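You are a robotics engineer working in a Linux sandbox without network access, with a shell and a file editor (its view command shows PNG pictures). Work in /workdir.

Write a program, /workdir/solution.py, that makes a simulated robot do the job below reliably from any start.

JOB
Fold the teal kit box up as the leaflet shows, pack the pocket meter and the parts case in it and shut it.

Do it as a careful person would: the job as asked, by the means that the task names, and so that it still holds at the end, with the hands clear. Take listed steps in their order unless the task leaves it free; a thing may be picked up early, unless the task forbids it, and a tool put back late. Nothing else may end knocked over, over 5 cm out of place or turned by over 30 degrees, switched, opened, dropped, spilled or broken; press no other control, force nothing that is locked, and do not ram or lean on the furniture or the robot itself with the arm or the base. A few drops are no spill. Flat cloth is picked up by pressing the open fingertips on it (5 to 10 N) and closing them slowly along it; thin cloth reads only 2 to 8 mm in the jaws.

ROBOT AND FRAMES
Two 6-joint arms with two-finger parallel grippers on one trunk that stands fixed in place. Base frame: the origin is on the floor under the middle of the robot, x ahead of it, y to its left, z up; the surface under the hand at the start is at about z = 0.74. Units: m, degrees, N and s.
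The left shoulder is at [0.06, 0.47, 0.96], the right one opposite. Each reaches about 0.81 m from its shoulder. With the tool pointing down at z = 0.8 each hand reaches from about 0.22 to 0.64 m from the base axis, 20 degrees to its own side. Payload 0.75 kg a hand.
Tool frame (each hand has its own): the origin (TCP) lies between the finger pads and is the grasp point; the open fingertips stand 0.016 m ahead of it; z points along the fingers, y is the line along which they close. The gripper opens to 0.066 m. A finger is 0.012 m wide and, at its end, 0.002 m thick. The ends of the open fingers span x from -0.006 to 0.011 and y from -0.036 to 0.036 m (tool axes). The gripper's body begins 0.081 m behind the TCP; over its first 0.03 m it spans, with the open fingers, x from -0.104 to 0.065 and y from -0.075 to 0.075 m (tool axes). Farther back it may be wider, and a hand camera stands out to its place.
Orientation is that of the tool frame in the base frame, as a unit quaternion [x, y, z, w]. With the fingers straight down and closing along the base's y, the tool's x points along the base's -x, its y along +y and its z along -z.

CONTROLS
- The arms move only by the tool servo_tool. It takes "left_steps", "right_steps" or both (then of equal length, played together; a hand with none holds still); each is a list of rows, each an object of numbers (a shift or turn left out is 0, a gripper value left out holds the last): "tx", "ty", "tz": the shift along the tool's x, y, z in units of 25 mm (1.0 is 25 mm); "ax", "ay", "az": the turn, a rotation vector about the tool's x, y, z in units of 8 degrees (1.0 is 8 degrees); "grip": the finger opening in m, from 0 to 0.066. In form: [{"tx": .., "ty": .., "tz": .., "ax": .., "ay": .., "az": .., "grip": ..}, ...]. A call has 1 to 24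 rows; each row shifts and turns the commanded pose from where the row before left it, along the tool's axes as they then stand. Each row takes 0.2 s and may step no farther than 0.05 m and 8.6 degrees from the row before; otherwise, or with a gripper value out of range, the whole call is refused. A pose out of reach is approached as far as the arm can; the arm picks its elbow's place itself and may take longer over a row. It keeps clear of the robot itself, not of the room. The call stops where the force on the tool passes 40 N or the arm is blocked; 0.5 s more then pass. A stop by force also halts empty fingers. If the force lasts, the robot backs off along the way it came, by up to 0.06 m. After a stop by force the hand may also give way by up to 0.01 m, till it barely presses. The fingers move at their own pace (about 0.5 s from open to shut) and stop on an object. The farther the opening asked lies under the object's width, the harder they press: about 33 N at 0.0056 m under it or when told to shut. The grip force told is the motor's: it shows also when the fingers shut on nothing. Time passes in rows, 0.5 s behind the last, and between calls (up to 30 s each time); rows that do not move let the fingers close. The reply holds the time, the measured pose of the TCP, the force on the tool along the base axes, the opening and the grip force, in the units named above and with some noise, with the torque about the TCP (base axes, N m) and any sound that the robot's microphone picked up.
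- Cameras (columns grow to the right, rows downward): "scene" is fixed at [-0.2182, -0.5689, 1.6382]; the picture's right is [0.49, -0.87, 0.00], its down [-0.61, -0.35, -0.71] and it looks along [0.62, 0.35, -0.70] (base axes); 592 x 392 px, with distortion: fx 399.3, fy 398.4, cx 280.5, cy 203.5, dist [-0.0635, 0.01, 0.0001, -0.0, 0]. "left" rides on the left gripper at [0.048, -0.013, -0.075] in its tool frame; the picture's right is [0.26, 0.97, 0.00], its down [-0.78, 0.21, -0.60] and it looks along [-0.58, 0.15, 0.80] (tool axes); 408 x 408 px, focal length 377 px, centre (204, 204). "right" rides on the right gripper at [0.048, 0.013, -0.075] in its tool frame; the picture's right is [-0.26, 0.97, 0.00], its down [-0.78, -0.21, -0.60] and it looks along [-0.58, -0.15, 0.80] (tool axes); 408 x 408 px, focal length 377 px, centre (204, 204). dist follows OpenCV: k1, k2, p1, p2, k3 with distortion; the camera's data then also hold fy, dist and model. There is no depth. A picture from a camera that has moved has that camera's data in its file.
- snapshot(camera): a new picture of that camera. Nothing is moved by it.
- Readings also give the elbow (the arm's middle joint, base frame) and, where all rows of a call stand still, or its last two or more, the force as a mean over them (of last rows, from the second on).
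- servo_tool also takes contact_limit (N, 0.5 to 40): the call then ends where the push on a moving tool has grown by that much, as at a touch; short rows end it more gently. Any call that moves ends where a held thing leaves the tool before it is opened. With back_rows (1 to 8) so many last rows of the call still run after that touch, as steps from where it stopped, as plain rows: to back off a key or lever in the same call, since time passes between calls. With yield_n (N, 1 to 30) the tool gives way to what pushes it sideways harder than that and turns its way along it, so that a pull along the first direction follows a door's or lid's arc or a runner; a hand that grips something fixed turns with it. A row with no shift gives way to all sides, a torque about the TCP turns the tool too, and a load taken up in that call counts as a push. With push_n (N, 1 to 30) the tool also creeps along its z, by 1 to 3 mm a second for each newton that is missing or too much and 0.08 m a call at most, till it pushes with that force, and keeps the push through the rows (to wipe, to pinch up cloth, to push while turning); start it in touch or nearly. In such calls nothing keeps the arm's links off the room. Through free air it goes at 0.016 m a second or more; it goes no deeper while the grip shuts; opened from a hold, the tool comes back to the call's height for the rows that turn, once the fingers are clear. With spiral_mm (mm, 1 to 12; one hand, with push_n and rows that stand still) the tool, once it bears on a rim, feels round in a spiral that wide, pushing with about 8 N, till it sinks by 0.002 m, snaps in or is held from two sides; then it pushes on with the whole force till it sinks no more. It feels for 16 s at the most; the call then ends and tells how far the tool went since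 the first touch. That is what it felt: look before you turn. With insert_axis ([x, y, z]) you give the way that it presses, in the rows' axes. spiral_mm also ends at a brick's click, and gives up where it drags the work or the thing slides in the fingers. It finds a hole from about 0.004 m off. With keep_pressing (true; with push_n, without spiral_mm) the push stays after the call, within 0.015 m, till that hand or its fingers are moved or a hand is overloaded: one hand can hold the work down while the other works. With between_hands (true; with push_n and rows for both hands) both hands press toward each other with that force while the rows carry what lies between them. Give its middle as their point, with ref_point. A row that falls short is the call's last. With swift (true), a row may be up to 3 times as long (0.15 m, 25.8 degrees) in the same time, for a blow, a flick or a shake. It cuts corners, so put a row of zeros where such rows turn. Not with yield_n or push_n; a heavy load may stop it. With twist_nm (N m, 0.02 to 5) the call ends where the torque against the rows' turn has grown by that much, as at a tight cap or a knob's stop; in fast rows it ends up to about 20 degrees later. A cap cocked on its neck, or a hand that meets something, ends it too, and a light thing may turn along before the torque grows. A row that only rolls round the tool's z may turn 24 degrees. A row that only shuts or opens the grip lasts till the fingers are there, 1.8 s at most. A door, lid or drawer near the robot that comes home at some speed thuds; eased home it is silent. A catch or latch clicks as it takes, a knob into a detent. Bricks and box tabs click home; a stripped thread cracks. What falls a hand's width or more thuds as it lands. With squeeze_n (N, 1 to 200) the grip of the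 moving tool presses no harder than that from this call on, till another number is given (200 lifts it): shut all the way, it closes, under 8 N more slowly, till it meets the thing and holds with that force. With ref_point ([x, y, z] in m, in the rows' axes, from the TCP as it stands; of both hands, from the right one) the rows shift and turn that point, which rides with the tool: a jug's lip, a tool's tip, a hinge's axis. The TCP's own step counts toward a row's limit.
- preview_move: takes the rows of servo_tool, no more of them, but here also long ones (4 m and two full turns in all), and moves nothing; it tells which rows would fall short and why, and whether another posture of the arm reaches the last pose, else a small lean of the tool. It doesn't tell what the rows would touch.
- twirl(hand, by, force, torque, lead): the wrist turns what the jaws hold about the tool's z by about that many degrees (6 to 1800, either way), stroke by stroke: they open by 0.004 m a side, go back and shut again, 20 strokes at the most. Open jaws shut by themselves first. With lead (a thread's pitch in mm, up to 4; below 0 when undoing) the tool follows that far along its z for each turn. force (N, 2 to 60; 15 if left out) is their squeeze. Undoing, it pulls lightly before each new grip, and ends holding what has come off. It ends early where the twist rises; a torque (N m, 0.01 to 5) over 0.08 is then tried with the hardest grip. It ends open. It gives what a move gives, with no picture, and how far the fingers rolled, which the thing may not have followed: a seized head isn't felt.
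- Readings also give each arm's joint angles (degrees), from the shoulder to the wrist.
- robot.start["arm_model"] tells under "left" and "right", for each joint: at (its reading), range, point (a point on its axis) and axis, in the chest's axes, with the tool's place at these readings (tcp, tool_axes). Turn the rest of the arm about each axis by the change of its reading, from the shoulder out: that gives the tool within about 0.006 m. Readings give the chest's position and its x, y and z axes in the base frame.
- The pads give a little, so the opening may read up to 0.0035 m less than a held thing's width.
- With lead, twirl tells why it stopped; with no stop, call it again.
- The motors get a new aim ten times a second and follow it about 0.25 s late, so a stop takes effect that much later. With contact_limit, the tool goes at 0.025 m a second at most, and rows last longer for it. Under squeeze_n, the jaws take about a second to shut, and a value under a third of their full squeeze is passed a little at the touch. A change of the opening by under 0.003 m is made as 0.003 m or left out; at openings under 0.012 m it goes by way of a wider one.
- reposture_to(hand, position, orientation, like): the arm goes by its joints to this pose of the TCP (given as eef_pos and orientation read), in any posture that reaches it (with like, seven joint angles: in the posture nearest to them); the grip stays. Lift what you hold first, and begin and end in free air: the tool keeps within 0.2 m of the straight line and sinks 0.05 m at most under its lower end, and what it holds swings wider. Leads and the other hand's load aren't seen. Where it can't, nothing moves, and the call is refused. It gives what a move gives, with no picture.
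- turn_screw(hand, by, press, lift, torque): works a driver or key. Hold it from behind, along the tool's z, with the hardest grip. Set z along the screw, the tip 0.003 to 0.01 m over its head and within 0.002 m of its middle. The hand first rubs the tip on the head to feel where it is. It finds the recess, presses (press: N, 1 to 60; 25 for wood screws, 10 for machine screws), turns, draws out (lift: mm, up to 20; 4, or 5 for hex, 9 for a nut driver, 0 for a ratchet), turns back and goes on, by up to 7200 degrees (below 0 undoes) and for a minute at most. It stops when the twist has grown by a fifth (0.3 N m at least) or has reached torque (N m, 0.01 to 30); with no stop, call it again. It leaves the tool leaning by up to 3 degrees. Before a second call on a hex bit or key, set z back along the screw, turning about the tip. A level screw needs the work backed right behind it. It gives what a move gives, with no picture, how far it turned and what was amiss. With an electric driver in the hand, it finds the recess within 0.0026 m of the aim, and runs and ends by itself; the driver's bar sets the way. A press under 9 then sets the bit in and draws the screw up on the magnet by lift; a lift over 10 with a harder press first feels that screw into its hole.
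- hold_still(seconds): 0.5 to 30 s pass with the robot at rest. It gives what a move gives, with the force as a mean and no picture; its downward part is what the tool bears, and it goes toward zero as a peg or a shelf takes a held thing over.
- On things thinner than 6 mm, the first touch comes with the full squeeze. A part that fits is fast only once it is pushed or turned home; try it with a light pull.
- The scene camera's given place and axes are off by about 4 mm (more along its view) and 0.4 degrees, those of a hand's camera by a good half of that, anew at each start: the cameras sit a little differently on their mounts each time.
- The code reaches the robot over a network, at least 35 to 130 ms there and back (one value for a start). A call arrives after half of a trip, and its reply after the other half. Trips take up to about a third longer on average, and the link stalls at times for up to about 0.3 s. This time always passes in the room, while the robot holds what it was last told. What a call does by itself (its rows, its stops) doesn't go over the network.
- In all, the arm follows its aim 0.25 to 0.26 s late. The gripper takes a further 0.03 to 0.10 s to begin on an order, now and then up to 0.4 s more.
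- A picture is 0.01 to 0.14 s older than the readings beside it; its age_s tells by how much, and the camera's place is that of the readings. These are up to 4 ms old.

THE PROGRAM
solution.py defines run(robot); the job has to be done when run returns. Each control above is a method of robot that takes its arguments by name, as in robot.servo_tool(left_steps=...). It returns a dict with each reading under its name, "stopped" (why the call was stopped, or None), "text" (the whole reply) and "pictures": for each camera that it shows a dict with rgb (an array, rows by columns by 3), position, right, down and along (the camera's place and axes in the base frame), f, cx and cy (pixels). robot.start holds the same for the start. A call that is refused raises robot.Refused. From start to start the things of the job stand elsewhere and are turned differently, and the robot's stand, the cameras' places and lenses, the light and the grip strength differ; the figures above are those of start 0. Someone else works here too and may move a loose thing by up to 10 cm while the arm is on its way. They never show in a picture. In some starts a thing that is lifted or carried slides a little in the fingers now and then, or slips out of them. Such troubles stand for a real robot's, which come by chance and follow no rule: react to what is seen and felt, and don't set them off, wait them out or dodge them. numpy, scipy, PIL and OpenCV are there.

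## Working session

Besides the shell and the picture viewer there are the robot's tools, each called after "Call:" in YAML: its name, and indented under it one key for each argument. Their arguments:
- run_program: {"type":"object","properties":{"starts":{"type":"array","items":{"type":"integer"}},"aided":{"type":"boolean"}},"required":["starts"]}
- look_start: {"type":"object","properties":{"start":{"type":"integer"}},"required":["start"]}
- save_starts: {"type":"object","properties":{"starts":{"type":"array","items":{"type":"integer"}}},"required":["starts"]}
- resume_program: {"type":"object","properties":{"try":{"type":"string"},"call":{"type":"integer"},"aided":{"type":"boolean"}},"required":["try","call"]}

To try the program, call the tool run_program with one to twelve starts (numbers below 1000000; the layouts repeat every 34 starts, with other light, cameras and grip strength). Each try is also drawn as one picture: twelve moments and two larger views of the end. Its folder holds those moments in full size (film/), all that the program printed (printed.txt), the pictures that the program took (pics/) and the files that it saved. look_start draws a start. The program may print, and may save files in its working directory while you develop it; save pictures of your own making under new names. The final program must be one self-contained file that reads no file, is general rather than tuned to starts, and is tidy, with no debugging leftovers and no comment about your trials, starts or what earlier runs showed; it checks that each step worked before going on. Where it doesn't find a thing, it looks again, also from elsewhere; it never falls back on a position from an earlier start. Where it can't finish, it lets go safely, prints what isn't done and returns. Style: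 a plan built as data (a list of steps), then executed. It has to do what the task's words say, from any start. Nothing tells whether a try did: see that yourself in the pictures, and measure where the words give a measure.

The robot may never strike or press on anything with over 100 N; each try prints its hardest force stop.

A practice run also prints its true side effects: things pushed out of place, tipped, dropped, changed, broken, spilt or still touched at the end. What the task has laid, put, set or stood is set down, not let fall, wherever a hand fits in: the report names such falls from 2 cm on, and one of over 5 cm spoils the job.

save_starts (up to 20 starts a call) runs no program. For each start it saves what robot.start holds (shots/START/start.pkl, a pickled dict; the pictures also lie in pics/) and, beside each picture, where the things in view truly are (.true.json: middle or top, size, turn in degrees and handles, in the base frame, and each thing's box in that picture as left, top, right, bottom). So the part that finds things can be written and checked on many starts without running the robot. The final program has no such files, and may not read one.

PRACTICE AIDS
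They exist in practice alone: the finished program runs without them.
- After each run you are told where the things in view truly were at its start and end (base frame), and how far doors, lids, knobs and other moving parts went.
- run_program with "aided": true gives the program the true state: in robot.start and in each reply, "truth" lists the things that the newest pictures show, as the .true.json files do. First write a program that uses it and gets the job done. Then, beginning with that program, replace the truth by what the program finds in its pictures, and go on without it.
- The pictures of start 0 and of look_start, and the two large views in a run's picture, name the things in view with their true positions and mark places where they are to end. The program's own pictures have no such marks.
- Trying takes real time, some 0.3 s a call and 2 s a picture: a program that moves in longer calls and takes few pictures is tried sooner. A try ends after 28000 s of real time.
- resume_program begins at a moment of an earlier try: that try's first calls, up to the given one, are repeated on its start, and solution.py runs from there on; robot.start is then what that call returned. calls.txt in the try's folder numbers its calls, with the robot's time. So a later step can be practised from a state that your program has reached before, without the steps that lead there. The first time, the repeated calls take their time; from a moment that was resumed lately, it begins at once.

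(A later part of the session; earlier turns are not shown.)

Call:
resume_program:
  try: "009_start0"
  call: 4
  aided: true

```text
start 0: the program crashed; ended at 64 s after 43 calls; force stops 0; side effects: kit box is still touched; picture: runs/031_start0/film.png
truly, at the start (base frame, m): teal kit box middle [0.414, -0.004, 0.742], turned 169.0 degrees; pocket meter middle [0.435, 0.295, 0.748], turned 27.0 degrees; teal kit box inside top [0.413, -0.005, 0.743], turned 169.0 degrees; parts case middle [0.573, -0.283, 0.748], turned -154.0 degrees; teal kit box right front ear middle [0.326, 0.128, 0.742], turned to 0.0 degrees (shut 90.0, open 0.0); teal kit box wall top middle [0.44, 0.133, 0.742], turned to 0.0 degrees (shut 90.0, open 0.0); teal kit box inner wall middle [0.445, 0.16, 0.742], turned to 0.0 degrees (shut 90.0, open 0.0); teal kit box front wall middle [0.434, 0.106, 0.742], turned to 0.0 degrees (shut 90.0, open 0.0); teal kit box right side middle [0.304, 0.017, 0.742], turned to -0.0 degrees (shut 90.0, open 0.0); teal kit box left front ear middle [0.544, 0.086, 0.742], turned to 0.0 degrees (shut 90.0, open 0.0); teal kit box right back ear middle [0.284, -0.092, 0.742], turned to -0.0 degrees (shut 90.0, open 0.0); teal kit box left side middle [0.523, -0.025, 0.742], turned to -0.0 degrees (shut 90.0, open 0.0); parts holder middle [0.58, -0.86, 0.75], turned -90.0 degrees; teal kit box back wall middle [0.393, -0.113, 0.742], turned to -0.1 degrees (shut 90.0, open 0.0); orange pulley middle [0.351, 0.475, 0.762], turned 180.0 degrees; box leaflet middle [0.68, 0.042, 0.873], turned -101.0 degrees
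truly, at the end (base frame, m): teal kit box middle [0.416, 0.042, 0.741], turned 175.0 degrees; pocket meter middle [0.435, 0.295, 0.748], turned 27.0 degrees; teal kit box inside top [0.416, 0.04, 0.743], turned 175.0 degrees; parts case middle [0.573, -0.283, 0.748], turned -154.0 degrees; teal kit box right side middle [0.319, 0.051, 0.764], turned to 64.0 degrees (shut 90.0, open 0.0); teal kit box back wall middle [0.407, -0.069, 0.741], turned to 0.1 degrees (shut 90.0, open 0.0); teal kit box right back ear middle [0.31, -0.06, 0.764], turned to 0.5 degrees (shut 90.0, open 0.0); teal kit box left side middle [0.527, 0.033, 0.742], turned to 0.2 degrees (shut 90.0, open 0.0); teal kit box front wall middle [0.426, 0.153, 0.742], turned to 0.3 degrees (shut 90.0, open 0.0); teal kit box right front ear middle [0.329, 0.163, 0.764], turned to 0.1 degrees (shut 90.0, open 0.0); teal kit box wall top middle [0.428, 0.181, 0.742], turned to -0.1 degrees (shut 90.0, open 0.0); teal kit box left front ear middle [0.537, 0.145, 0.742], turned to 0.3 degrees (shut 90.0, open 0.0); teal kit box inner wall middle [0.431, 0.208, 0.742], turned to 0.2 degrees (shut 90.0, open 0.0); teal kit box lid middle [0.398, -0.174, 0.742], turned to -0.1 degrees (shut 90.0, open 0.0); teal kit box right lid wing middle [0.297, -0.169, 0.742], turned to 0.2 degrees (shut 90.0, open 0.0); orange pulley middle [0.351, 0.475, 0.762], turned 180.0 degrees
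truly, parts that move: teal kit box right front ear turns from 90 (shut) to 0 (open) degrees: 0 at the start, 0 to 0.3 on the way, 0.1 at the end; teal kit box wall top turns from 90 (shut) to 0 (open) degrees: 0 at the start, -0.1 to 0.1 on the way, -0.1 at the end; teal kit box inner wall turns from 90 (shut) to 0 (open) degrees: 0 at the start, 0 to 0.2 on the way, 0.2 at the end; teal kit box front wall turns from 90 (shut) to 0 (open) degrees: 0 at the start, -0.1 to 0.4 on the way, 0.3 at the end; teal kit box right side turns from 90 (shut) to 0 (open) degrees: -0 at the start, -0 to 128.5 on the way, 64 at the end; teal kit box left front ear turns from 90 (shut) to 0 (open) degrees: 0 at the start, 0 to 0.4 on the way, 0.3 at the end; teal kit box right back ear turns from 90 (shut) to 0 (open) degrees: -0 at the start, -0 to 0.5 on the way, 0.5 at the end; teal kit box left side turns from 90 (shut) to 0 (open) degrees: -0 at the start, -0 to 0.2 on the way, 0.2 at the end
Traceback (most recent call last):
  File "solution.py", line 202, in run
    try: body(b)
         ~~~~^^^
  File "solution.py", line 304, in body
    raise_(b,'left',W(s*86.5,15),s*X,48.9,-Y*0.4); b.show('right')
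    ~~~~~~^^^^^^^^^^^^^^^^^^^^^^^^^^^^^^^^^^^^^^^
  File "solution.py", line 283, in raise_
    b.fly(h,E+u*0.006+UP*0.04,R,grip=w)
    ~~~~~^^^^^^^^^^^^^^^^^^^^^^^^^^^^^^
  File "solution.py", line 168, in fly
    p=np.asarray(p,float); q0=s.q(h); q1=s.joints(h,p,R); assert q1 is not None,'unreachable'
                                                                 ^^^^^^^^^^^^^^
AssertionError: unreachable
```

```bash
cd /workdir; ./o | cut -c1-220
```

```text
== /workdir/runs/031_start0
#8 hold l tip [2.4 108.7 4.4] err [-1.7 2.2 0.1] 0.8d F [-8.6 3.9 10.6] w65.9 | box [0.413, -0.004, 0.742] 169.0 0 
#11 hold r tip [0.9 -196.5 4.1] err [-0.7 -1.1 -0.2] 0.2d F [1.7 2.2 9.3] w65.9 | box [0.414, -0.004, 0.742] 169.0 0 
#12 dragged l tip [-9.2 116.7 5.0] err [-2.8 3.0 0.7] 1.3d F [11.8 -11.0 -0.1] w65.9 | box [0.393, 0.047, 0.742] 179.0 0 
#12 dragged r tip [8.3 -187.1 3.6] err [-1.4 0.4 -0.7] 0.2d F [-10.0 -12.0 7.1] w65.9 | box [0.393, 0.047, 0.742] 179.0 0 
#21 hold r tip [18.3 -5.7 4.8] err [-1.9 -1.3 -1.8] 1.2d F [-4.3 -7.4 20.5] w0.0 | box [0.393, 0.048, 0.741] 179.0 0 
#24 above l tip [-111.3 11.3 10.3] err [0.6 1.0 -0.2] 0.3d F [-5.4 8.5 5.0] w60.1 | box [0.394, 0.048, 0.741] 179.0 0 
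#25 touch l tip [-112.0 11.3 5.4] err [-6.2 0.9 -0.1] 0.8d F [-12.3 12.8 12.2] w60.5 | box [0.394, 0.048, 0.741] 179.0 0 
#26 push l tip [-107.5 11.1 6.2] err [-0.6 -1.2 0.7] 1.1d F [-22.1 10.3 15.3] w62.4 | box [0.398, 0.046, 0.741] 179.0 0 
#27 lifted 12 l tip [-108.1 9.9 13.6] err [6.4 0.8 -2.5] 1.8d F [-15.0 1.7 -12.6] w61.6 | box [0.406, 0.045, 0.741] 177.0 0 rs=8
#28 lifted 27 l tip [-103.8 10.4 25.8] err [6.6 1.1 -2.4] 1.7d F [-13.3 1.8 -10.6] w61.6 | box [0.406, 0.045, 0.741] 177.0 0 rs=23
#29 lifted 40 l tip [-81.8 16.3 39.9] err [23.0 6.8 2.6] 3.5d F [-1.8 1.6 -10.0] w60.1 | box [0.406, 0.045, 0.741] 177.0 0 rs=5
#30 off l tip [-127.5 8.6 38.7] err [0.3 -0.1 1.4] 0.4d F [8.8 -11.0 -7.8] w60.1 | box [0.406, 0.045, 0.741] 177.0 0 rs=5
#30  r tip [5.5 -5.9 4.6] err [-1.8 -4.5 -1.9] 2.0d F [0.7 -1.6 14.7] w0.0 | box [0.406, 0.045, 0.741] 177.0 0 rs=5
#33 beside l tip [-109.9 14.0 7.4] err [1.9 -1.3 0.9] 0.5d F [-4.8 5.0 5.6] w60.1 | box [0.406, 0.045, 0.741] 177.0 0 rs=5
#34 swept 57 l tip [-98.1 14.9 35.0] err [-1.1 -0.5 -0.0] 0.4d F [-12.1 3.9 -8.5] w57.7 | box [0.417, 0.041, 0.741] 175.0 0 rs=41
#35 swept 100 l tip [-72.3 15.8 45.9] err [4.2 -0.3 2.1] 0.6d F [-15.1 10.6 5.1] w32.8 | box [0.417, 0.041, 0.741] 175.0 0 rs=92
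   hands near 7
#36 swept 140 l tip [-56.1 15.9 33.4] err [2.7 -0.9 2.5] 0.6d F [-12.2 8.7 8.1] w22.6 | box [0.417, 0.041, 0.741] 175.0 0 rs=128
#39 done l tip [-85.1 14.7 93.7] err [0.3 -1.1 1.7] 0.3d F [0.0 2.2 -9.2] w43.3 | box [0.417, 0.041, 0.741] 175.0 0 rs=64
#46 hold r tip [-21.4 -7.5 4.8] err [-1.4 -3.1 -1.7] 1.3d F [-11.0 -15.0 23.7] w0.0 | box [0.416, 0.042, 0.741] 175.0 0 rs=64
```

```bash
cd /workdir; ls; ls dev; wc -l dev/*.py; cat dev/motion.py
```

```text
dev
mont
o
pics
res
runs
shots
solution.py
start0
view
an1.py
an2.py
an3.py
an4.py
an5.py
an6.py
an7.py
base0.py
exp.py
fit0.py
fit1.pkl
fit1.py
kp.py
kp2.py
maps.py
motion.py
ortho.py
prim.py
resume.pkl
   22 dev/an1.py
   17 dev/an2.py
   16 dev/an3.py
   24 dev/an4.py
   13 dev/an5.py
   19 dev/an6.py
   13 dev/an7.py
  107 dev/base0.py
   15 dev/exp.py
   70 dev/fit0.py
   88 dev/fit1.py
   23 dev/kp.py
   10 dev/kp2.py
   21 dev/maps.py
  204 dev/motion.py
   11 dev/ortho.py
   90 dev/prim.py
  763 total
import numpy as np, os, sys, time, pickle
import cv2
from scipy.spatial.transform import Rotation as Rot
np.set_printoptions(precision=4, suppress=True, linewidth=200)
HANDS=('left','right')
SH={'left':np.array([0.06,0.47,0.96]),'right':np.array([0.06,-0.47,0.96])}
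TIP=np.array([0.003,0,0.016])
UP=np.array([0,0,1.])
def unit(v):
    v=np.asarray(v,float); return v/np.linalg.norm(v)
def Rx(d):
    c,s=np.cos(np.radians(d)),np.sin(np.radians(d)); return np.array([[1,0,0],[0,c,-s],[0,s,c]])
def Ry(d):
    c,s=np.cos(np.radians(d)),np.sin(np.radians(d)); return np.array([[c,0,s],[0,1,0],[-s,0,c]])
def Rz(d):
    c,s=np.cos(np.radians(d)),np.sin(np.radians(d)); return np.array([[c,-s,0],[s,c,0],[0,0,1]])
def rotv(v): return Rot.from_rotvec(np.radians(v)).as_matrix()
def vrot(R): return np.degrees(Rot.from_matrix(R).as_rotvec())
def rot(axis,deg): return rotv(unit(axis)*deg)
DOWN=np.diag([-1.,1,-1])
def tool(az,tilt,roll=0): return Rz(az)@Ry(-tilt)@DOWN@Rz(roll)
def frame(z,y):
    z=unit(z); y=unit(np.asarray(y,float)-z*np.dot(y,z)); return np.array([np.cross(y,z),y,z]).T
def azim(h,p):
    d=np.asarray(p)-SH[h]; return np.degrees(np.arctan2(d[1],d[0]))
def ik(h,p,R):
    w=p-0.2*R[:,2]-SH[h]
    az=np.degrees(np.arctan2(w[1],w[0])); r=np.hypot(w[0],w[1]); d=np.linalg.norm(w)
    a,b=0.30594,0.3
    c=(d*d-a*a-b*b)/(2*a*b)
    if abs(c)>1: return None
    e=np.degrees(np.arccos(c))
    q2=np.degrees(np.arctan2(r,w[2])-np.arctan2(b*np.sin(np.radians(e)),a+b*c))-11.31; q4=e+11.31
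    F=Rz(az)@Ry(q2+q4-90); z=F.T@R[:,2]
    q6=np.degrees(np.arccos(np.clip(z[0],-1,1))); q5=np.degrees(np.arctan2(z[1],-z[2]))
    y=(F@Rx(q5)@Ry(q6)).T@R[:,1]
    return np.array([az,q2,q4,q5,q6,np.degrees(np.arctan2(y[2],y[1]))])
def fk(h,q):
    A=Rz(q[0]); el=SH[h]+A@Ry(q[1])@np.array([0.06,0,0.3]); F=A@Ry(q[1]+q[2]-90); w=el+F[:,0]*0.3
    G=F@Rx(q[3])@Ry(q[4]); T=G@Rx(q[5])
    return w+0.2*G[:,0],np.array([-T[:,2],T[:,1],T[:,0]]).T,np.array([UP,A[:,1],A[:,1],F[:,0],G[:,1],G[:,0]]),np.array([SH[h],SH[h],el,w,w,w])
def pose(r,h): return np.array(r[h+'_eef_pos']),Rot.from_quat(r[h+'_orientation']).as_matrix()
def gravity(h,q):
    p,R,ax,o=fk(h,q)
    masses=[(0.54,o[2],2),(1.0,(o[2]+o[3])/2,3),(1.0,0.6*o[3]+0.4*p-0.006*R[:,0],6)]
    g=np.zeros(6)
    for m,c,n in masses: g[:n]+=m*(np.cross(c-o[:n],-UP)*ax[:n]).sum(1)
    return g
SAG=np.array([0,-1.5,-0.95,-9.6,-4.3,-46]); FR0=np.array([0.18,0.53,0.55,0.17,0.31,0.24]); FR1=np.array([0,0.5,0,0.3,0,0])
KP=np.array([2.0,4.3,4.3,0.4,0.65,0.15])
def spheres(h,q,w):
    p,R,ax,o=fk(h,q); S=[]
    for s in (-1,1):
        S+=[(0.003,s*(w/2+0.001),0.012,0.004),(0.003,s*(w/2+0.002),0.002,0.007)]
        for z,hw,t in ((-0.012,0.006,0.005),(-0.028,0.009,0.007),(-0.045,0.012,0.009),(-0.06,0.016,0.011)):
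            S+=[(0.004+k*hw,s*(w/2+t),z,t+0.002) for k in (-1,1)]
    S+=[(x,y,-0.097,0.02) for x in (-0.016,0.016) for y in (-0.057,-0.028,0,0.028,0.057)]
    S+=[(0.048,-0.013 if h=='left' else 0.013,-0.08,0.018),(-0.083,-0.008,-0.108,0.028),(-0.083,0.008,-0.108,0.028),(-0.05,0,-0.118,0.02)]
    S+=[(0,0,z,0.033) for z in (-0.13,-0.165,-0.2)]
    S=np.array(S); S[:,:3]=p+S[:,:3]@R.T
    return np.r_[S,[[*(o[3]+(o[2]-o[3])*t),0.035] for t in (0.15,0.3,0.5,0.7,1)]]
def plate(S): return (np.hypot(np.maximum(S[:,0]-0.18,0),np.maximum(S[:,2]-0.835,0))-S[:,3]).min()
def gap(A,B): return (np.linalg.norm(A[:,None,:3]-B[None,:,:3],axis=2)-A[:,None,3]-B[None,:,3]).min()
class Bot:
    def __init__(s,robot):
        s.robot=robot; s.r=robot.start; s.log=[]; s.truth={}; s.n=0; s.rest={}; s.lost=set()
        s.cmd={h:pose(s.r,h) for h in HANDS}
        s.off={h:np.zeros(6) for h in HANDS}; s.dp={h:np.zeros(3) for h in HANDS}
        s.goal={h:s.where(h) for h in HANDS}
        s.bias={h:np.zeros((2,6)) for h in HANDS}
        s.grip={h:s.r[h+'_gripper_width'] for h in HANDS}
        s.out=open('out.txt','w'); s.note(s.r,'start',None)
    def say(s,*a): print(*a,file=s.out,flush=True)
    def note(s,r,kind,arg):
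        for t in r.get('truth',[]): s.truth[t['name'].replace('teal kit box ','')]=t
        if 'left_eef_pos' in r: s.r=r
        extra=[l for l in r['text'].split('\n') if not l.startswith(('left_','right_','chest','t:','taken')) and 'joints allow' not in l and 'stops so far' not in l]
        if extra: s.say('   >>',extra)
        s.log.append(dict(kind=kind,arg=arg,r=r,read=s.r,cmd=dict(s.cmd),truth=dict(s.truth),n=s.n,goal=dict(s.goal),bias={h:v.copy() for h,v in s.bias.items()},grip=dict(s.grip),t=s.r['t']))
    def save(s): pickle.dump(s.log,open('log.pkl','wb'))
    def snap(s,cam):
        r=s.robot.snapshot(camera=cam); s.n+=1; s.note(r,'snap',cam); return r['pictures'][cam]
    def q(s,h): return ik(h,*pose(s.r,h))
    def true(s,h,q):
        p,R,ax,_=fk(h,q); R=rotv(s.off[h]@ax)@R
        return p+s.dp[h]+R@TIP,R
    def where(s,h): return s.true(h,s.q(h))
    def joints(s,h,tip,R):
        p=np.asarray(tip)-R@TIP-s.dp[h]; Rr=R
        for i in range(3):
            q=ik(h,p,Rr)
            if q is None: return None
            Rr=rotv(-s.off[h]@fk(h,q)[2])@R
        return ik(h,p,Rr)
    def sync(s,h,q=None):
        p,R=fk(h,q)[:2] if q is not None else pose(s.r,h)
        r=s.robot.reposture_to(hand=h,position=list(map(float,p)),orientation=list(map(float,Rot.from_matrix(R).as_quat()))); s.n+=1
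        s.cmd[h]=(p,R); s.note(r,'repost',h); s.goal[h]=s.where(h)
    def line(s,h,wps,step=0.02,turn=5):
        p0,R0=s.goal[h]; out=[]
        for p1,R1 in wps:
            p1=np.asarray(p1,float); R1=R0 if R1 is None else R1; rv=vrot(R0.T@R1)
            n=int(max(1,np.ceil(np.linalg.norm(p1-p0)/step-1e-6),np.ceil(np.linalg.norm(rv)/turn-1e-6)))
            out+=[s.joints(h,p0+(p1-p0)*i/n,R0@rotv(rv*i/n)) for i in range(1,n+1)]
            p0,R0=p1,R1
        assert all(q is not None for q in out),'unreachable'
        return out
    def jline(s,h,tip,R):
        q0=s.q(h); q1=s.joints(h,tip,R); assert q1 is not None,'unreachable'
        n=int(max(1,np.ceil(np.max(abs(q1-q0)/[3,3,4,6,5,7]))))
        return [q0+(q1-q0)*i/n for i in range(1,n+1)]
    def commands(s,h,qs,force,still=False):
        at=s.q(h); out=[]; way=np.zeros(6); run=np.zeros(6)
        for i,q in enumerate(qs):
            d=q-at; new=np.sign(d)*(abs(d)>0.04)*(not still)
            run=np.where(new*way<0,0,run)+abs(d)*abs(new); way=new
            at=np.where(way!=0,q,at); load=SAG*gravity(h,q)
            if force is not None:
                p,R,ax,o=fk(h,q); f=np.asarray(force,float); f=f[i] if f.ndim>1 else f; at_=f[3:] if len(f)>3 else np.zeros(3)
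                load=load+np.cross(ax,p+R@(TIP+at_)-o)@f[:3]/KP
            out.append(q+load+way*(FR0+FR1*abs(load))+np.where(way>0,s.bias[h][0],np.where(way<0,s.bias[h][1],s.bias[h].mean(0))))
        s.rest[h]=q+load+s.bias[h].mean(0)
        return out,way*(run>0.5)
    def play(s,paths,grip=None,force=None,learn=False,still=(),**kw):
        grip=grip or {}; force=force or {}
        grips={h:np.broadcast_to(g,len(paths[h])) if h in paths else [g] for h,g in grip.items()}; grip={h:float(g[-1]) for h,g in grips.items()}
        n=max(len(v) for v in paths.values()); cm={}; ways={}
        g=min(gap(*[spheres(h,paths[h][min(i,len(paths[h])-1)] if h in paths else s.q(h),grip.get(h,s.grip[h])) for h in HANDS]) for i in range(n))
        if g<0.01: s.say('   hands near',round(g*1000))
        if g<-0.015: raise SystemExit
        g=min(plate(spheres(h,q,grip.get(h,s.grip[h]))) for h,v in paths.items() for q in v)
        if g<0.01: s.say('   plate near',round(g*1000))
        for h,v in paths.items():
            c,ways[h]=s.commands(h,v,force.get(h),h in still); cm[h]=[fk(h,q)[:2] for q in c+[c[-1]]*(n-len(c))]
            s.goal[h]=s.true(h,v[-1])
        s.grip.update(grip); moving=paths; paths=dict(paths)
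        for h in HANDS:
            if h not in paths and s.rest.get(h) is not None and 'squeeze_n' not in kw: paths[h]=None; cm[h]=[fk(h,s.rest[h])[:2]]*n; s.rest[h]=None
        rows={h:[] for h in paths}; cur={h:s.cmd[h] for h in paths}; after={h:[] for h in paths}
        for i in range(n):
            m=max(int(np.ceil(max(np.linalg.norm(cm[h][i][0]-cur[h][0])/0.048,np.linalg.norm(vrot(cur[h][1].T@cm[h][i][1]))/8.4,1e-3))) for h in paths)
            for h in paths:
                dp=(cm[h][i][0]-cur[h][0])/m; rv=vrot(cur[h][1].T@cm[h][i][1])/m
                for k in range(m):
                    row=dict(zip(['tx','ty','tz','ax','ay','az'],map(float,[*(dp@cur[h][1]/0.025),*(rv/8)])))
                    if h in grip: row['grip']=float(grips[h][min(i,len(grips[h])-1)])
                    rows[h].append(row); cur[h]=(cur[h][0]+dp,cur[h][1]@rotv(rv)); after[h].append(cur[h])
        n=len(next(iter(rows.values())))
        for k in range(0,n,24):
            r=s.robot.servo_tool(**{h+'_steps':rows[h][k:k+24] for h in paths},**kw); s.n+=1
            for h in paths: s.cmd[h]=after[h][min(k+24,n)-1]
            s.note(r,'servo',dict(q={h:v[-1] for h,v in moving.items()},way=ways,last=k+24>=n,force=force,learn=learn))
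            if r['stopped']:
                for h in paths: q=s.q(h); s.cmd[h]=fk(h,q+SAG*gravity(h,q))[:2]; s.goal[h]=s.where(h); s.lost.add(h); s.rest[h]=None
                return r
            if 'out of reach' in r['text']:
                s.save(); raise SystemExit
        if learn:
            for h,v in moving.items():
                e=np.clip(v[-1]-s.q(h),-1,1)
                s.bias[h][0]+=0.6*e*(ways[h]>0); s.bias[h][1]+=0.6*e*(ways[h]<0)
        return r
    def go(s,h,wps,grip=None,force=None,step=0.02,turn=5,**kw):
        return s.play({h:s.line(h,wps,step,turn)},None if grip is None else {h:grip},{h:force},**kw)
    def to(s,h,p,R=None,**kw): return s.go(h,[(p,R)],**kw)
    def fly(s,h,p,R,grip=None):
        if h in s.lost: q=s.q(h); s.sync(h,q+SAG*gravity(h,q)); s.lost.discard(h)
        p=np.asarray(p,float); q0=s.q(h); q1=s.joints(h,p,R); assert q1 is not None,'unreachable'
        o='left' if h=='right' else 'right'; other=spheres(o,s.q(o),s.grip[o]); side=np.array([0,1 if h=='left' else -1,0])
        def seg(a,b):
            n=int(max(1,np.ceil(np.max(abs(b-a)/[3,3,4,6,5,7])))); return [a+(b-a)*i/n for i in range(1,n+1)]
        best=None; zmin=min(p[2],s.where(h)[0][2])
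        for back,up in ((0,0),(0,.04),(.06,.03),(.12,.03),(.18,.06)):
            via=[q0]+([s.joints(h,t+side*back+UP*up,Q) for t,Q in (s.where(h),(p,R))] if back+up else [])+[q1]
            if any(v is None for v in via): continue
            qs=sum((seg(a,b) for a,b in zip(via,via[1:])),[]); S=[spheres(h,q,0.066) for q in qs]
            g=min(min(gap(x,other)-0.015,plate(x)-0.005,(x[:,2]-x[:,3]).min()-min(zmin-0.015,0.81)) for x in S)
            if best is None or g>best[0]+0.002: best=(g,qs)
            if g>0: break
        if best[0]<0: s.say('   tight fly',round(best[0]*1000))
        return s.play({h:best[1]},None if grip is None else {h:grip},learn=True)
    def settle(s,h,tol=0.001):
        for i in range(3):
            if np.linalg.norm(s.where(h)[0]-s.goal[h][0])<tol: break
            s.play({h:[s.joints(h,*s.goal[h])]*1},learn=True)
    def box(s):
        t=s.truth['teal kit box']; c=np.array(t['centre']); c[2]=0.74; yaw=t['yaw']-180
        a,b=s.truth.get('front wall'),s.truth.get('lid')
        return c,Rz(yaw)
    def show(s,h,tag=''):
        p,R=s.where(h); pc,Rc=s.goal[h]; t=s.truth.get('teal kit box'); c,B=s.box()
        ang=' '.join('%s=%.0f'%(''.join(w[0] for w in k.split())+('d' if k=='lid' else ''),v['now']) for k,v in sorted(s.truth.items()) if 'now' in v and abs(v['now'])>0.9)
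        f=lambda v,k=1000:'[%s]'%' '.join('%.1f'%x for x in np.asarray(v)*k)
        s.say(f'#{s.n} {tag} {h[0]} tip',f((p-c)@B),'err',f((p-pc)@B),'%.1fd'%np.linalg.norm(vrot(R@Rc.T)),'F',f(np.array(s.r[h+'_contact_force'])@B,1),'w%.1f'%(s.r[h+'_gripper_width']*1000),'| box',t['centre'],t['yaw'],t['tilt'],ang)
CAL={0:dict(left=([0.708,-0.04,-0.04,-2.909,0.148,4.926],[0,0,1]),right=([-0.6525,-0.43,-0.43,1.34,-0.475,1.58],[-2.5,4,1.3]))}
def run(robot):
    b=Bot(robot)
    for h in HANDS: b.off[h]=np.array(CAL[0][h][0]); b.dp[h]=np.array(CAL[0][h][1])/1000; b.goal[h]=b.where(h)
    if os.path.exists('/workdir/dev/resume.pkl'):
        st=pickle.load(open('/workdir/dev/resume.pkl','rb'))
        if abs(st['t']-b.r['t'])<0.5 and b.r['t']>0: b.cmd=st['cmd']; b.n=st['n']; b.bias=st['bias']; b.grip=st['grip']; b.goal=st['goal']; b.truth={**st['truth'],**b.truth}
    try: body(b)
    except SystemExit: pass
    finally: b.save()
```

```bash
cd /workdir; cat dev/prim.py; echo ------; cat dev/exp.py; echo -----; cat o res mont
```

```text
def leanframe(u,lean):
    z=unit(-UP+lean); return [frame(z,s*u) for s in (1,-1)]
def pick(b,h,p,Rs):
    qs=[b.joints(h,p,R) for R in Rs]
    return Rs[min((abs(q[5]),i) for i,q in enumerate(qs) if q is not None)[1]]
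def corner(R): return np.array([-0.005*np.sign(R[2,0])*min(1,abs(R[2,0])*8),0,0])
def tips(b,h,u):
    p,R=b.where(h); w=b.r[h+'_gripper_width']; c,B=b.box(); s=np.sign(R[:,1]@u)
    return [(p+R@corner(R)+k*s*R[:,1]*w/2-c)@B*1000 for k in (-1,1)]
def axes(b,cam='scene'):
    b.snap(cam); c,B=b.box(); return (lambda x,y,z=0:c+B@np.array([x,y,z])/1000),B[:,0],B[:,1]
def path(b,h,ways,share=0,**kw):
    """ways: (tip,R,grip,force); the holder takes a share of the push"""
    f6=lambda f:np.zeros(6) if f is None else np.r_[f,np.zeros(6-len(f))]
    qs=[b.joints(h,w[0],w[1]) for w in ways]; assert all(q is not None for q in qs),'unreachable'
    P={h:qs}; F={h:np.array([f6(w[3]) for w in ways])}; still=()
    if share:
        o,q,f=b.holding; P[o]=[q]*len(qs); F[o]=-share*F[h]*[1,1,0,0,0,0]+[0,0,-f,0,0,0]; still=(o,)
    return b.play(P,{h:np.array([w[2] for w in ways])},F,still=still,**kw)
def pry(b,h,H,u,L,lean,rock=24,press=15,assist=7,name=None,sq=8,mid=-2.5):
    ax=np.cross(u,UP); d=61.5-L
    R0=pick(b,h,H,leanframe(u,lean)); cn=corner(R0)
    def at(phi,w,dz=0,out=0):
        R=rot(ax,phi)@R0; P=H+u*(L+out-w)/1000+UP*0.003
        return P+UP*dz/1000+rot(ax,phi)@u*w/2000-R@cn,R
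    def show(t):
        i,o=tips(b,h,u); w=b.r[h+'_gripper_width']*1000; phi=np.degrees(np.arcsin((o[2]-i[2])/w))
        b.say('#%d'%b.n,h,t,'inner',i.round(1),'outer',o.round(1),'phi %.1f'%phi,'w %.1f'%w,b.r[h+'_grip_force'],b.r[h+'_contact_force'],b.truth['teal kit box']['centre'],b.truth.get(name,{}).get('now'))
    w0=66; pt=cn-R0.T@u*(L+d)/2000; F=[0,0,-press,*(pt/2)]; G=[*(-u*assist-UP*press),*pt]
    b.fly(h,*at(-4.5,w0,70,5),grip=w0/1000)
    b.to(h,*at(-4.5,w0,7,5),step=0.015,grip=w0/1000,learn=True)
    path(b,h,[(*at(-4.5,w0,z,o),w0/1000,[0,0,-3]) for z,o in ((4,5),(2,5),(2,2),(2,-1),(2,-3))]); show('touch')
    path(b,h,[(*at(p,w0,0,-3),w0/1000,[*(-UP*f-u*f/5),*pt/2]) for p,f in ((-3.5,6),(mid,press))]); show('down')
    path(b,h,[(*at(p,w0-2,0,-3),0.045,G) for p in (mid,mid+.3,mid+.6,mid+.9)],squeeze_n=sq); show('close')
    path(b,h,[(*at(p,w0-2-p/6,0,-3),0.045,G) for p in np.arange(-1,rock+1,2)]); show('rock')
    H=H-u*0.006
    b.to(h,*at(rock,L+d,8),grip=0.066)
    b.to(h,*at(rock/2,w0,40,5)); show('up')
def hold(b,h,p,R,f=12,grip=0):
    b.fly(h,p+UP*0.08,R,grip=grip); b.to(h,p+UP*0.012-R@corner(R),learn=True); b.to(h,p+UP*0.003-R@corner(R),force=[0,0,-f],step=0.005); b.show(h,'hold'); b.holding=(h,b.joints(h,*b.goal[h]),f)
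def lift(b,h,dz=0.08,back=0):
    p,R=b.goal[h]; b.to(h,p+UP*0.01,step=0.005); b.to(h,p+UP*dz-R[:,2]*back)
def sweep(b,h,H,u,L,lean,th0,top,ramp=5,parts=3):
    ax=np.cross(u,UP); R=pick(b,h,H,[rot(ax,-ramp)@R for R in leanframe(u,lean)]); down=rot(ax,-ramp)@-UP
    off=lambda w:-rot(ax,-ramp)@u*w/2-R@corner(R)
    def arc(a):
        e=rot(ax,a)@u; n=rot(ax,a)@-UP; E=H+UP*0.0015+e*L/1000+n*0.0015
        p=E+down*0.012 if a<90-ramp else E-e*0.010
        p[2]=max(p[2],H[2]+0.001); w=np.interp(a,[50,120],[0.06,0.022])
        return p+off(w),R,w,rot(ax,max(a,np.interp(a,[0,90],[80,90])))@UP*np.interp(a,[10,30,60],[5,4.5,3.5])
    out=H+u*(L+6)/1000+off(0.06)
    b.fly(h,out+UP*0.04,R,grip=0.06)
    b.to(h,out+UP*0.001,step=0.008,learn=True); b.show(h,'beside')
    for part in np.array_split(np.linspace(th0,top,int((top-th0)/5)+2),parts):
        path(b,h,[arc(a) for a in part]); b.show(h,'swept %d'%part[-1])
    return arc
def drag(b,goal,yaw=0,f=6):
    c,B=b.box(); y0=np.degrees(np.arctan2(B[1,0],B[0,0])); spots={'left':np.array([0,0.11,0.003]),'right':np.array([0,-0.2,0.003])}; Rs={}
    for h,s in spots.items():
        Rs[h]=tool(-60 if h=='left' else 60,15,0); hold(b,h,c+B@s-UP*0.003,Rs[h],f,0.066 )
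    n=int(max(np.linalg.norm(goal-c)+abs(yaw-y0)*0.004,0.01)/0.006)
    P={}; F={}
    for h,s in spots.items():
        pts=[c+(goal-c)*t+Rz(y0+(yaw-y0)*t)@s for t in np.linspace(0,1,n+1)]
        P[h]=[b.joints(h,p-Rs[h]@corner(Rs[h]),Rs[h]) for p in pts[1:]]; F[h]=[*(unit(pts[-1]-pts[0])*0.4*f-UP*f)]
    b.play(P,None,F); b.show('left','dragged'); b.show('right','dragged')
    for h in spots: lift(b,h)

def home(b,h):
    s=1 if h=='left' else -1
    b.fly(h,np.array([0.32,s*0.30,0.88]),tool(-s*45,10,0),grip=0.066)

def edge(H,u,L,a):
    ax=np.cross(u,UP); e=rot(ax,a)@u; n=rot(ax,a)@-UP
    return H+UP*0.0015+e*L/1000+n*0.0015,e,n
def raise_(b,h,H,u,L,lean,ramp=7,push=10,top=40,w=0.06):
    ax=np.cross(u,UP); R=pick(b,h,H,[rot(ax,-ramp)@R for R in leanframe(u,lean)])
    off=-rot(ax,-ramp)@u*w/2-R@corner(R); pt=R.T@-off; E=H+u*L/1000+off
    b.fly(h,E+u*0.006+UP*0.04,R,grip=w)
    b.to(h,E+u*0.006+UP*0.005,step=0.012,learn=True); b.show(h,'above')
    path(b,h,[(E+u*o/1000+UP*z/1000,R,w,[*(-UP*3),*pt]) for o,z in ((6,2),(6,0),(4,0),(2,0),(0,0))]); b.show(h,'touch')
    path(b,h,[(E-u*k/1000,R,w,[*(-UP*3-u*push*k/3),*pt]) for k in (1,2,3)],share=0.45); b.show(h,'push')
    for part in np.array_split(np.arange(0,top+1,2.5),3):
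        ways=[]
        for a in part:
            p,e,n=edge(H-u*0.003,u,L,a); f=np.interp(a,[0,15,25,45],[0,2.3,3,3.3])
            ways.append((p+off,R,w,[*(-e*push-n*f),*pt]))
        path(b,h,ways,share=0.45); b.show(h,'lifted %d'%a)
    p,e,n=edge(H,u,L,top)
    path(b,h,[(p+off+u*k,R,w,None) for k in (0.003,0.01,0.02)],share=0.45); b.show(h,'off')
------
def body(b):
    W,X,Y=axes(b)
    drag(b,np.array([0.39,0.055,0.74]),2)
    home(b,'left')
    for s in (-1,1):
        W,X,Y=axes(b)
        if s>0: home(b,'left')
        hold(b,'right',W(-s*20,-8),tool(85,45,0),16)
        W,X,Y=axes(b)
        raise_(b,'left',W(s*86.5,15),s*X,48.9,-Y*0.4); b.show('right')
        W,X,Y=axes(b)
        arc=sweep(b,'left',W(s*86.5,20),s*X,48.9,-Y*0.4,18,140,ramp=7)
        path(b,'left',[arc(a)[:3]+(None,) for a in (125,110,95,80)]); lift(b,'left',0.05); b.show('left','done')
        lift(b,'right',0.07)
    W,X,Y=axes(b); b.show('left')
-----
#!/bin/bash
d=$(ls -d /workdir/runs/*_start* | sort | tail -1); n=$(basename $d | cut -d_ -f1)
for x in /workdir/runs/${n}_*; do echo "== $x"; cat $x/out.txt; done
#!/usr/bin/env python3
import sys,pickle,glob
d=glob.glob(f'/workdir/runs/{sys.argv[1]}*')[0]
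log=pickle.load(open(d+'/log.pkl','rb'))
e=[e for e in log if e['n']==int(sys.argv[2])][-1]
pickle.dump({k:v for k,v in e.items() if k not in('r','read')},open('/workdir/dev/resume.pkl','wb')); print(d,e['t'],e['kind'])
#!/usr/bin/env python3
# mont [run] pattern... : tile pictures of a run into view/a.png
import sys,glob,os,cv2,numpy as np
args=sys.argv[1:]; scale=1.0; cols=3
while args and args[0].startswith('-'):
    if args[0]=='-s': scale=float(args[1])
    if args[0]=='-c': cols=int(args[1])
    args=args[2:]
d=sorted(glob.glob('/workdir/runs/*_start*'))[-1]
if args and '_start' in args[0]: d='/workdir/runs/'+args[0]; args=args[1:]
fs=[f for a in (args or ['pics/*.png']) for f in sorted(glob.glob(d+'/'+a))]
ims=[]
for f in fs:
    im=cv2.resize(cv2.imread(f),None,fx=scale,fy=scale,interpolation=cv2.INTER_CUBIC if scale>1 else cv2.INTER_AREA); cv2.putText(im,os.path.basename(f)[:-4],(4,14),0,0.45,(0,255,255),1); ims.append(im)
H=max(i.shape[0] for i in ims); W=max(i.shape[1] for i in ims); cols=min(cols,len(ims)); rows=-(-len(ims)//cols)
o=np.zeros((H*rows,W*cols,3),np.uint8)
for k,i in enumerate(ims): o[k//cols*H:k//cols*H+i.shape[0],k%cols*W:k%cols*W+i.shape[1]]=i
cv2.imwrite('/workdir/view/a.png',o); print(len(ims),o.shape)
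```

View /workdir/start0/pics/000_scene.png

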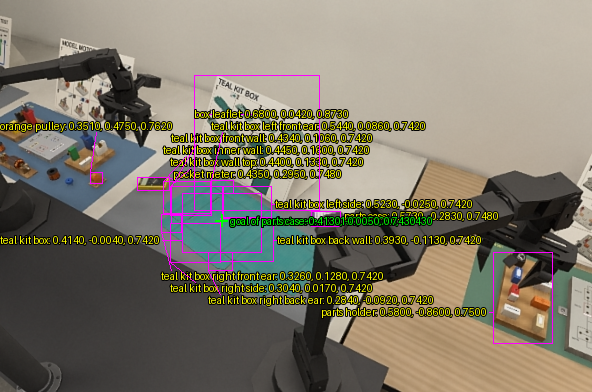

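```bash
cd /workdir; ls runs | tr '\n' ' '; ls runs/031_start0; cat runs/031_start0/out.txt | cut -c1-220; ls view pics
```

```text
002_start1 003_start0 004_start0 005_start0 005_start12 005_start7 006_start0 006_start12 007_start0 008_start0 009_start0 010_start0 011_start0 012_start0 013_start0 014_start0 015_start0 016_start0 017_start0 018_start0 019_start0 020_start0 021_start0 022_start0 023_start0 024_start0 025_start0 026_start0 027_start0 028_start0 029_start0 030_start0 031_start0 calls.txt
film
film.png
log.pkl
out.txt
pics
printed.txt
solution.py
#8 hold l tip [2.4 108.7 4.4] err [-1.7 2.2 0.1] 0.8d F [-8.6 3.9 10.6] w65.9 | box [0.413, -0.004, 0.742] 169.0 0 
#11 hold r tip [0.9 -196.5 4.1] err [-0.7 -1.1 -0.2] 0.2d F [1.7 2.2 9.3] w65.9 | box [0.414, -0.004, 0.742] 169.0 0 
#12 dragged l tip [-9.2 116.7 5.0] err [-2.8 3.0 0.7] 1.3d F [11.8 -11.0 -0.1] w65.9 | box [0.393, 0.047, 0.742] 179.0 0 
#12 dragged r tip [8.3 -187.1 3.6] err [-1.4 0.4 -0.7] 0.2d F [-10.0 -12.0 7.1] w65.9 | box [0.393, 0.047, 0.742] 179.0 0 
#21 hold r tip [18.3 -5.7 4.8] err [-1.9 -1.3 -1.8] 1.2d F [-4.3 -7.4 20.5] w0.0 | box [0.393, 0.048, 0.741] 179.0 0 
#24 above l tip [-111.3 11.3 10.3] err [0.6 1.0 -0.2] 0.3d F [-5.4 8.5 5.0] w60.1 | box [0.394, 0.048, 0.741] 179.0 0 
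#25 touch l tip [-112.0 11.3 5.4] err [-6.2 0.9 -0.1] 0.8d F [-12.3 12.8 12.2] w60.5 | box [0.394, 0.048, 0.741] 179.0 0 
#26 push l tip [-107.5 11.1 6.2] err [-0.6 -1.2 0.7] 1.1d F [-22.1 10.3 15.3] w62.4 | box [0.398, 0.046, 0.741] 179.0 0 
#27 lifted 12 l tip [-108.1 9.9 13.6] err [6.4 0.8 -2.5] 1.8d F [-15.0 1.7 -12.6] w61.6 | box [0.406, 0.045, 0.741] 177.0 0 rs=8
#28 lifted 27 l tip [-103.8 10.4 25.8] err [6.6 1.1 -2.4] 1.7d F [-13.3 1.8 -10.6] w61.6 | box [0.406, 0.045, 0.741] 177.0 0 rs=23
#29 lifted 40 l tip [-81.8 16.3 39.9] err [23.0 6.8 2.6] 3.5d F [-1.8 1.6 -10.0] w60.1 | box [0.406, 0.045, 0.741] 177.0 0 rs=5
#30 off l tip [-127.5 8.6 38.7] err [0.3 -0.1 1.4] 0.4d F [8.8 -11.0 -7.8] w60.1 | box [0.406, 0.045, 0.741] 177.0 0 rs=5
#30  r tip [5.5 -5.9 4.6] err [-1.8 -4.5 -1.9] 2.0d F [0.7 -1.6 14.7] w0.0 | box [0.406, 0.045, 0.741] 177.0 0 rs=5
#33 beside l tip [-109.9 14.0 7.4] err [1.9 -1.3 0.9] 0.5d F [-4.8 5.0 5.6] w60.1 | box [0.406, 0.045, 0.741] 177.0 0 rs=5
#34 swept 57 l tip [-98.1 14.9 35.0] err [-1.1 -0.5 -0.0] 0.4d F [-12.1 3.9 -8.5] w57.7 | box [0.417, 0.041, 0.741] 175.0 0 rs=41
#35 swept 100 l tip [-72.3 15.8 45.9] err [4.2 -0.3 2.1] 0.6d F [-15.1 10.6 5.1] w32.8 | box [0.417, 0.041, 0.741] 175.0 0 rs=92
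   hands near 7
#36 swept 140 l tip [-56.1 15.9 33.4] err [2.7 -0.9 2.5] 0.6d F [-12.2 8.7 8.1] w22.6 | box [0.417, 0.041, 0.741] 175.0 0 rs=128
#39 done l tip [-85.1 14.7 93.7] err [0.3 -1.1 1.7] 0.3d F [0.0 2.2 -9.2] w43.3 | box [0.417, 0.041, 0.741] 175.0 0 rs=64
#46 hold r tip [-21.4 -7.5 4.8] err [-1.4 -3.1 -1.7] 1.3d F [-11.0 -15.0 23.7] w0.0 | box [0.416, 0.042, 0.741] 175.0 0 rs=64
pics:

view:
a.png
b.png
```

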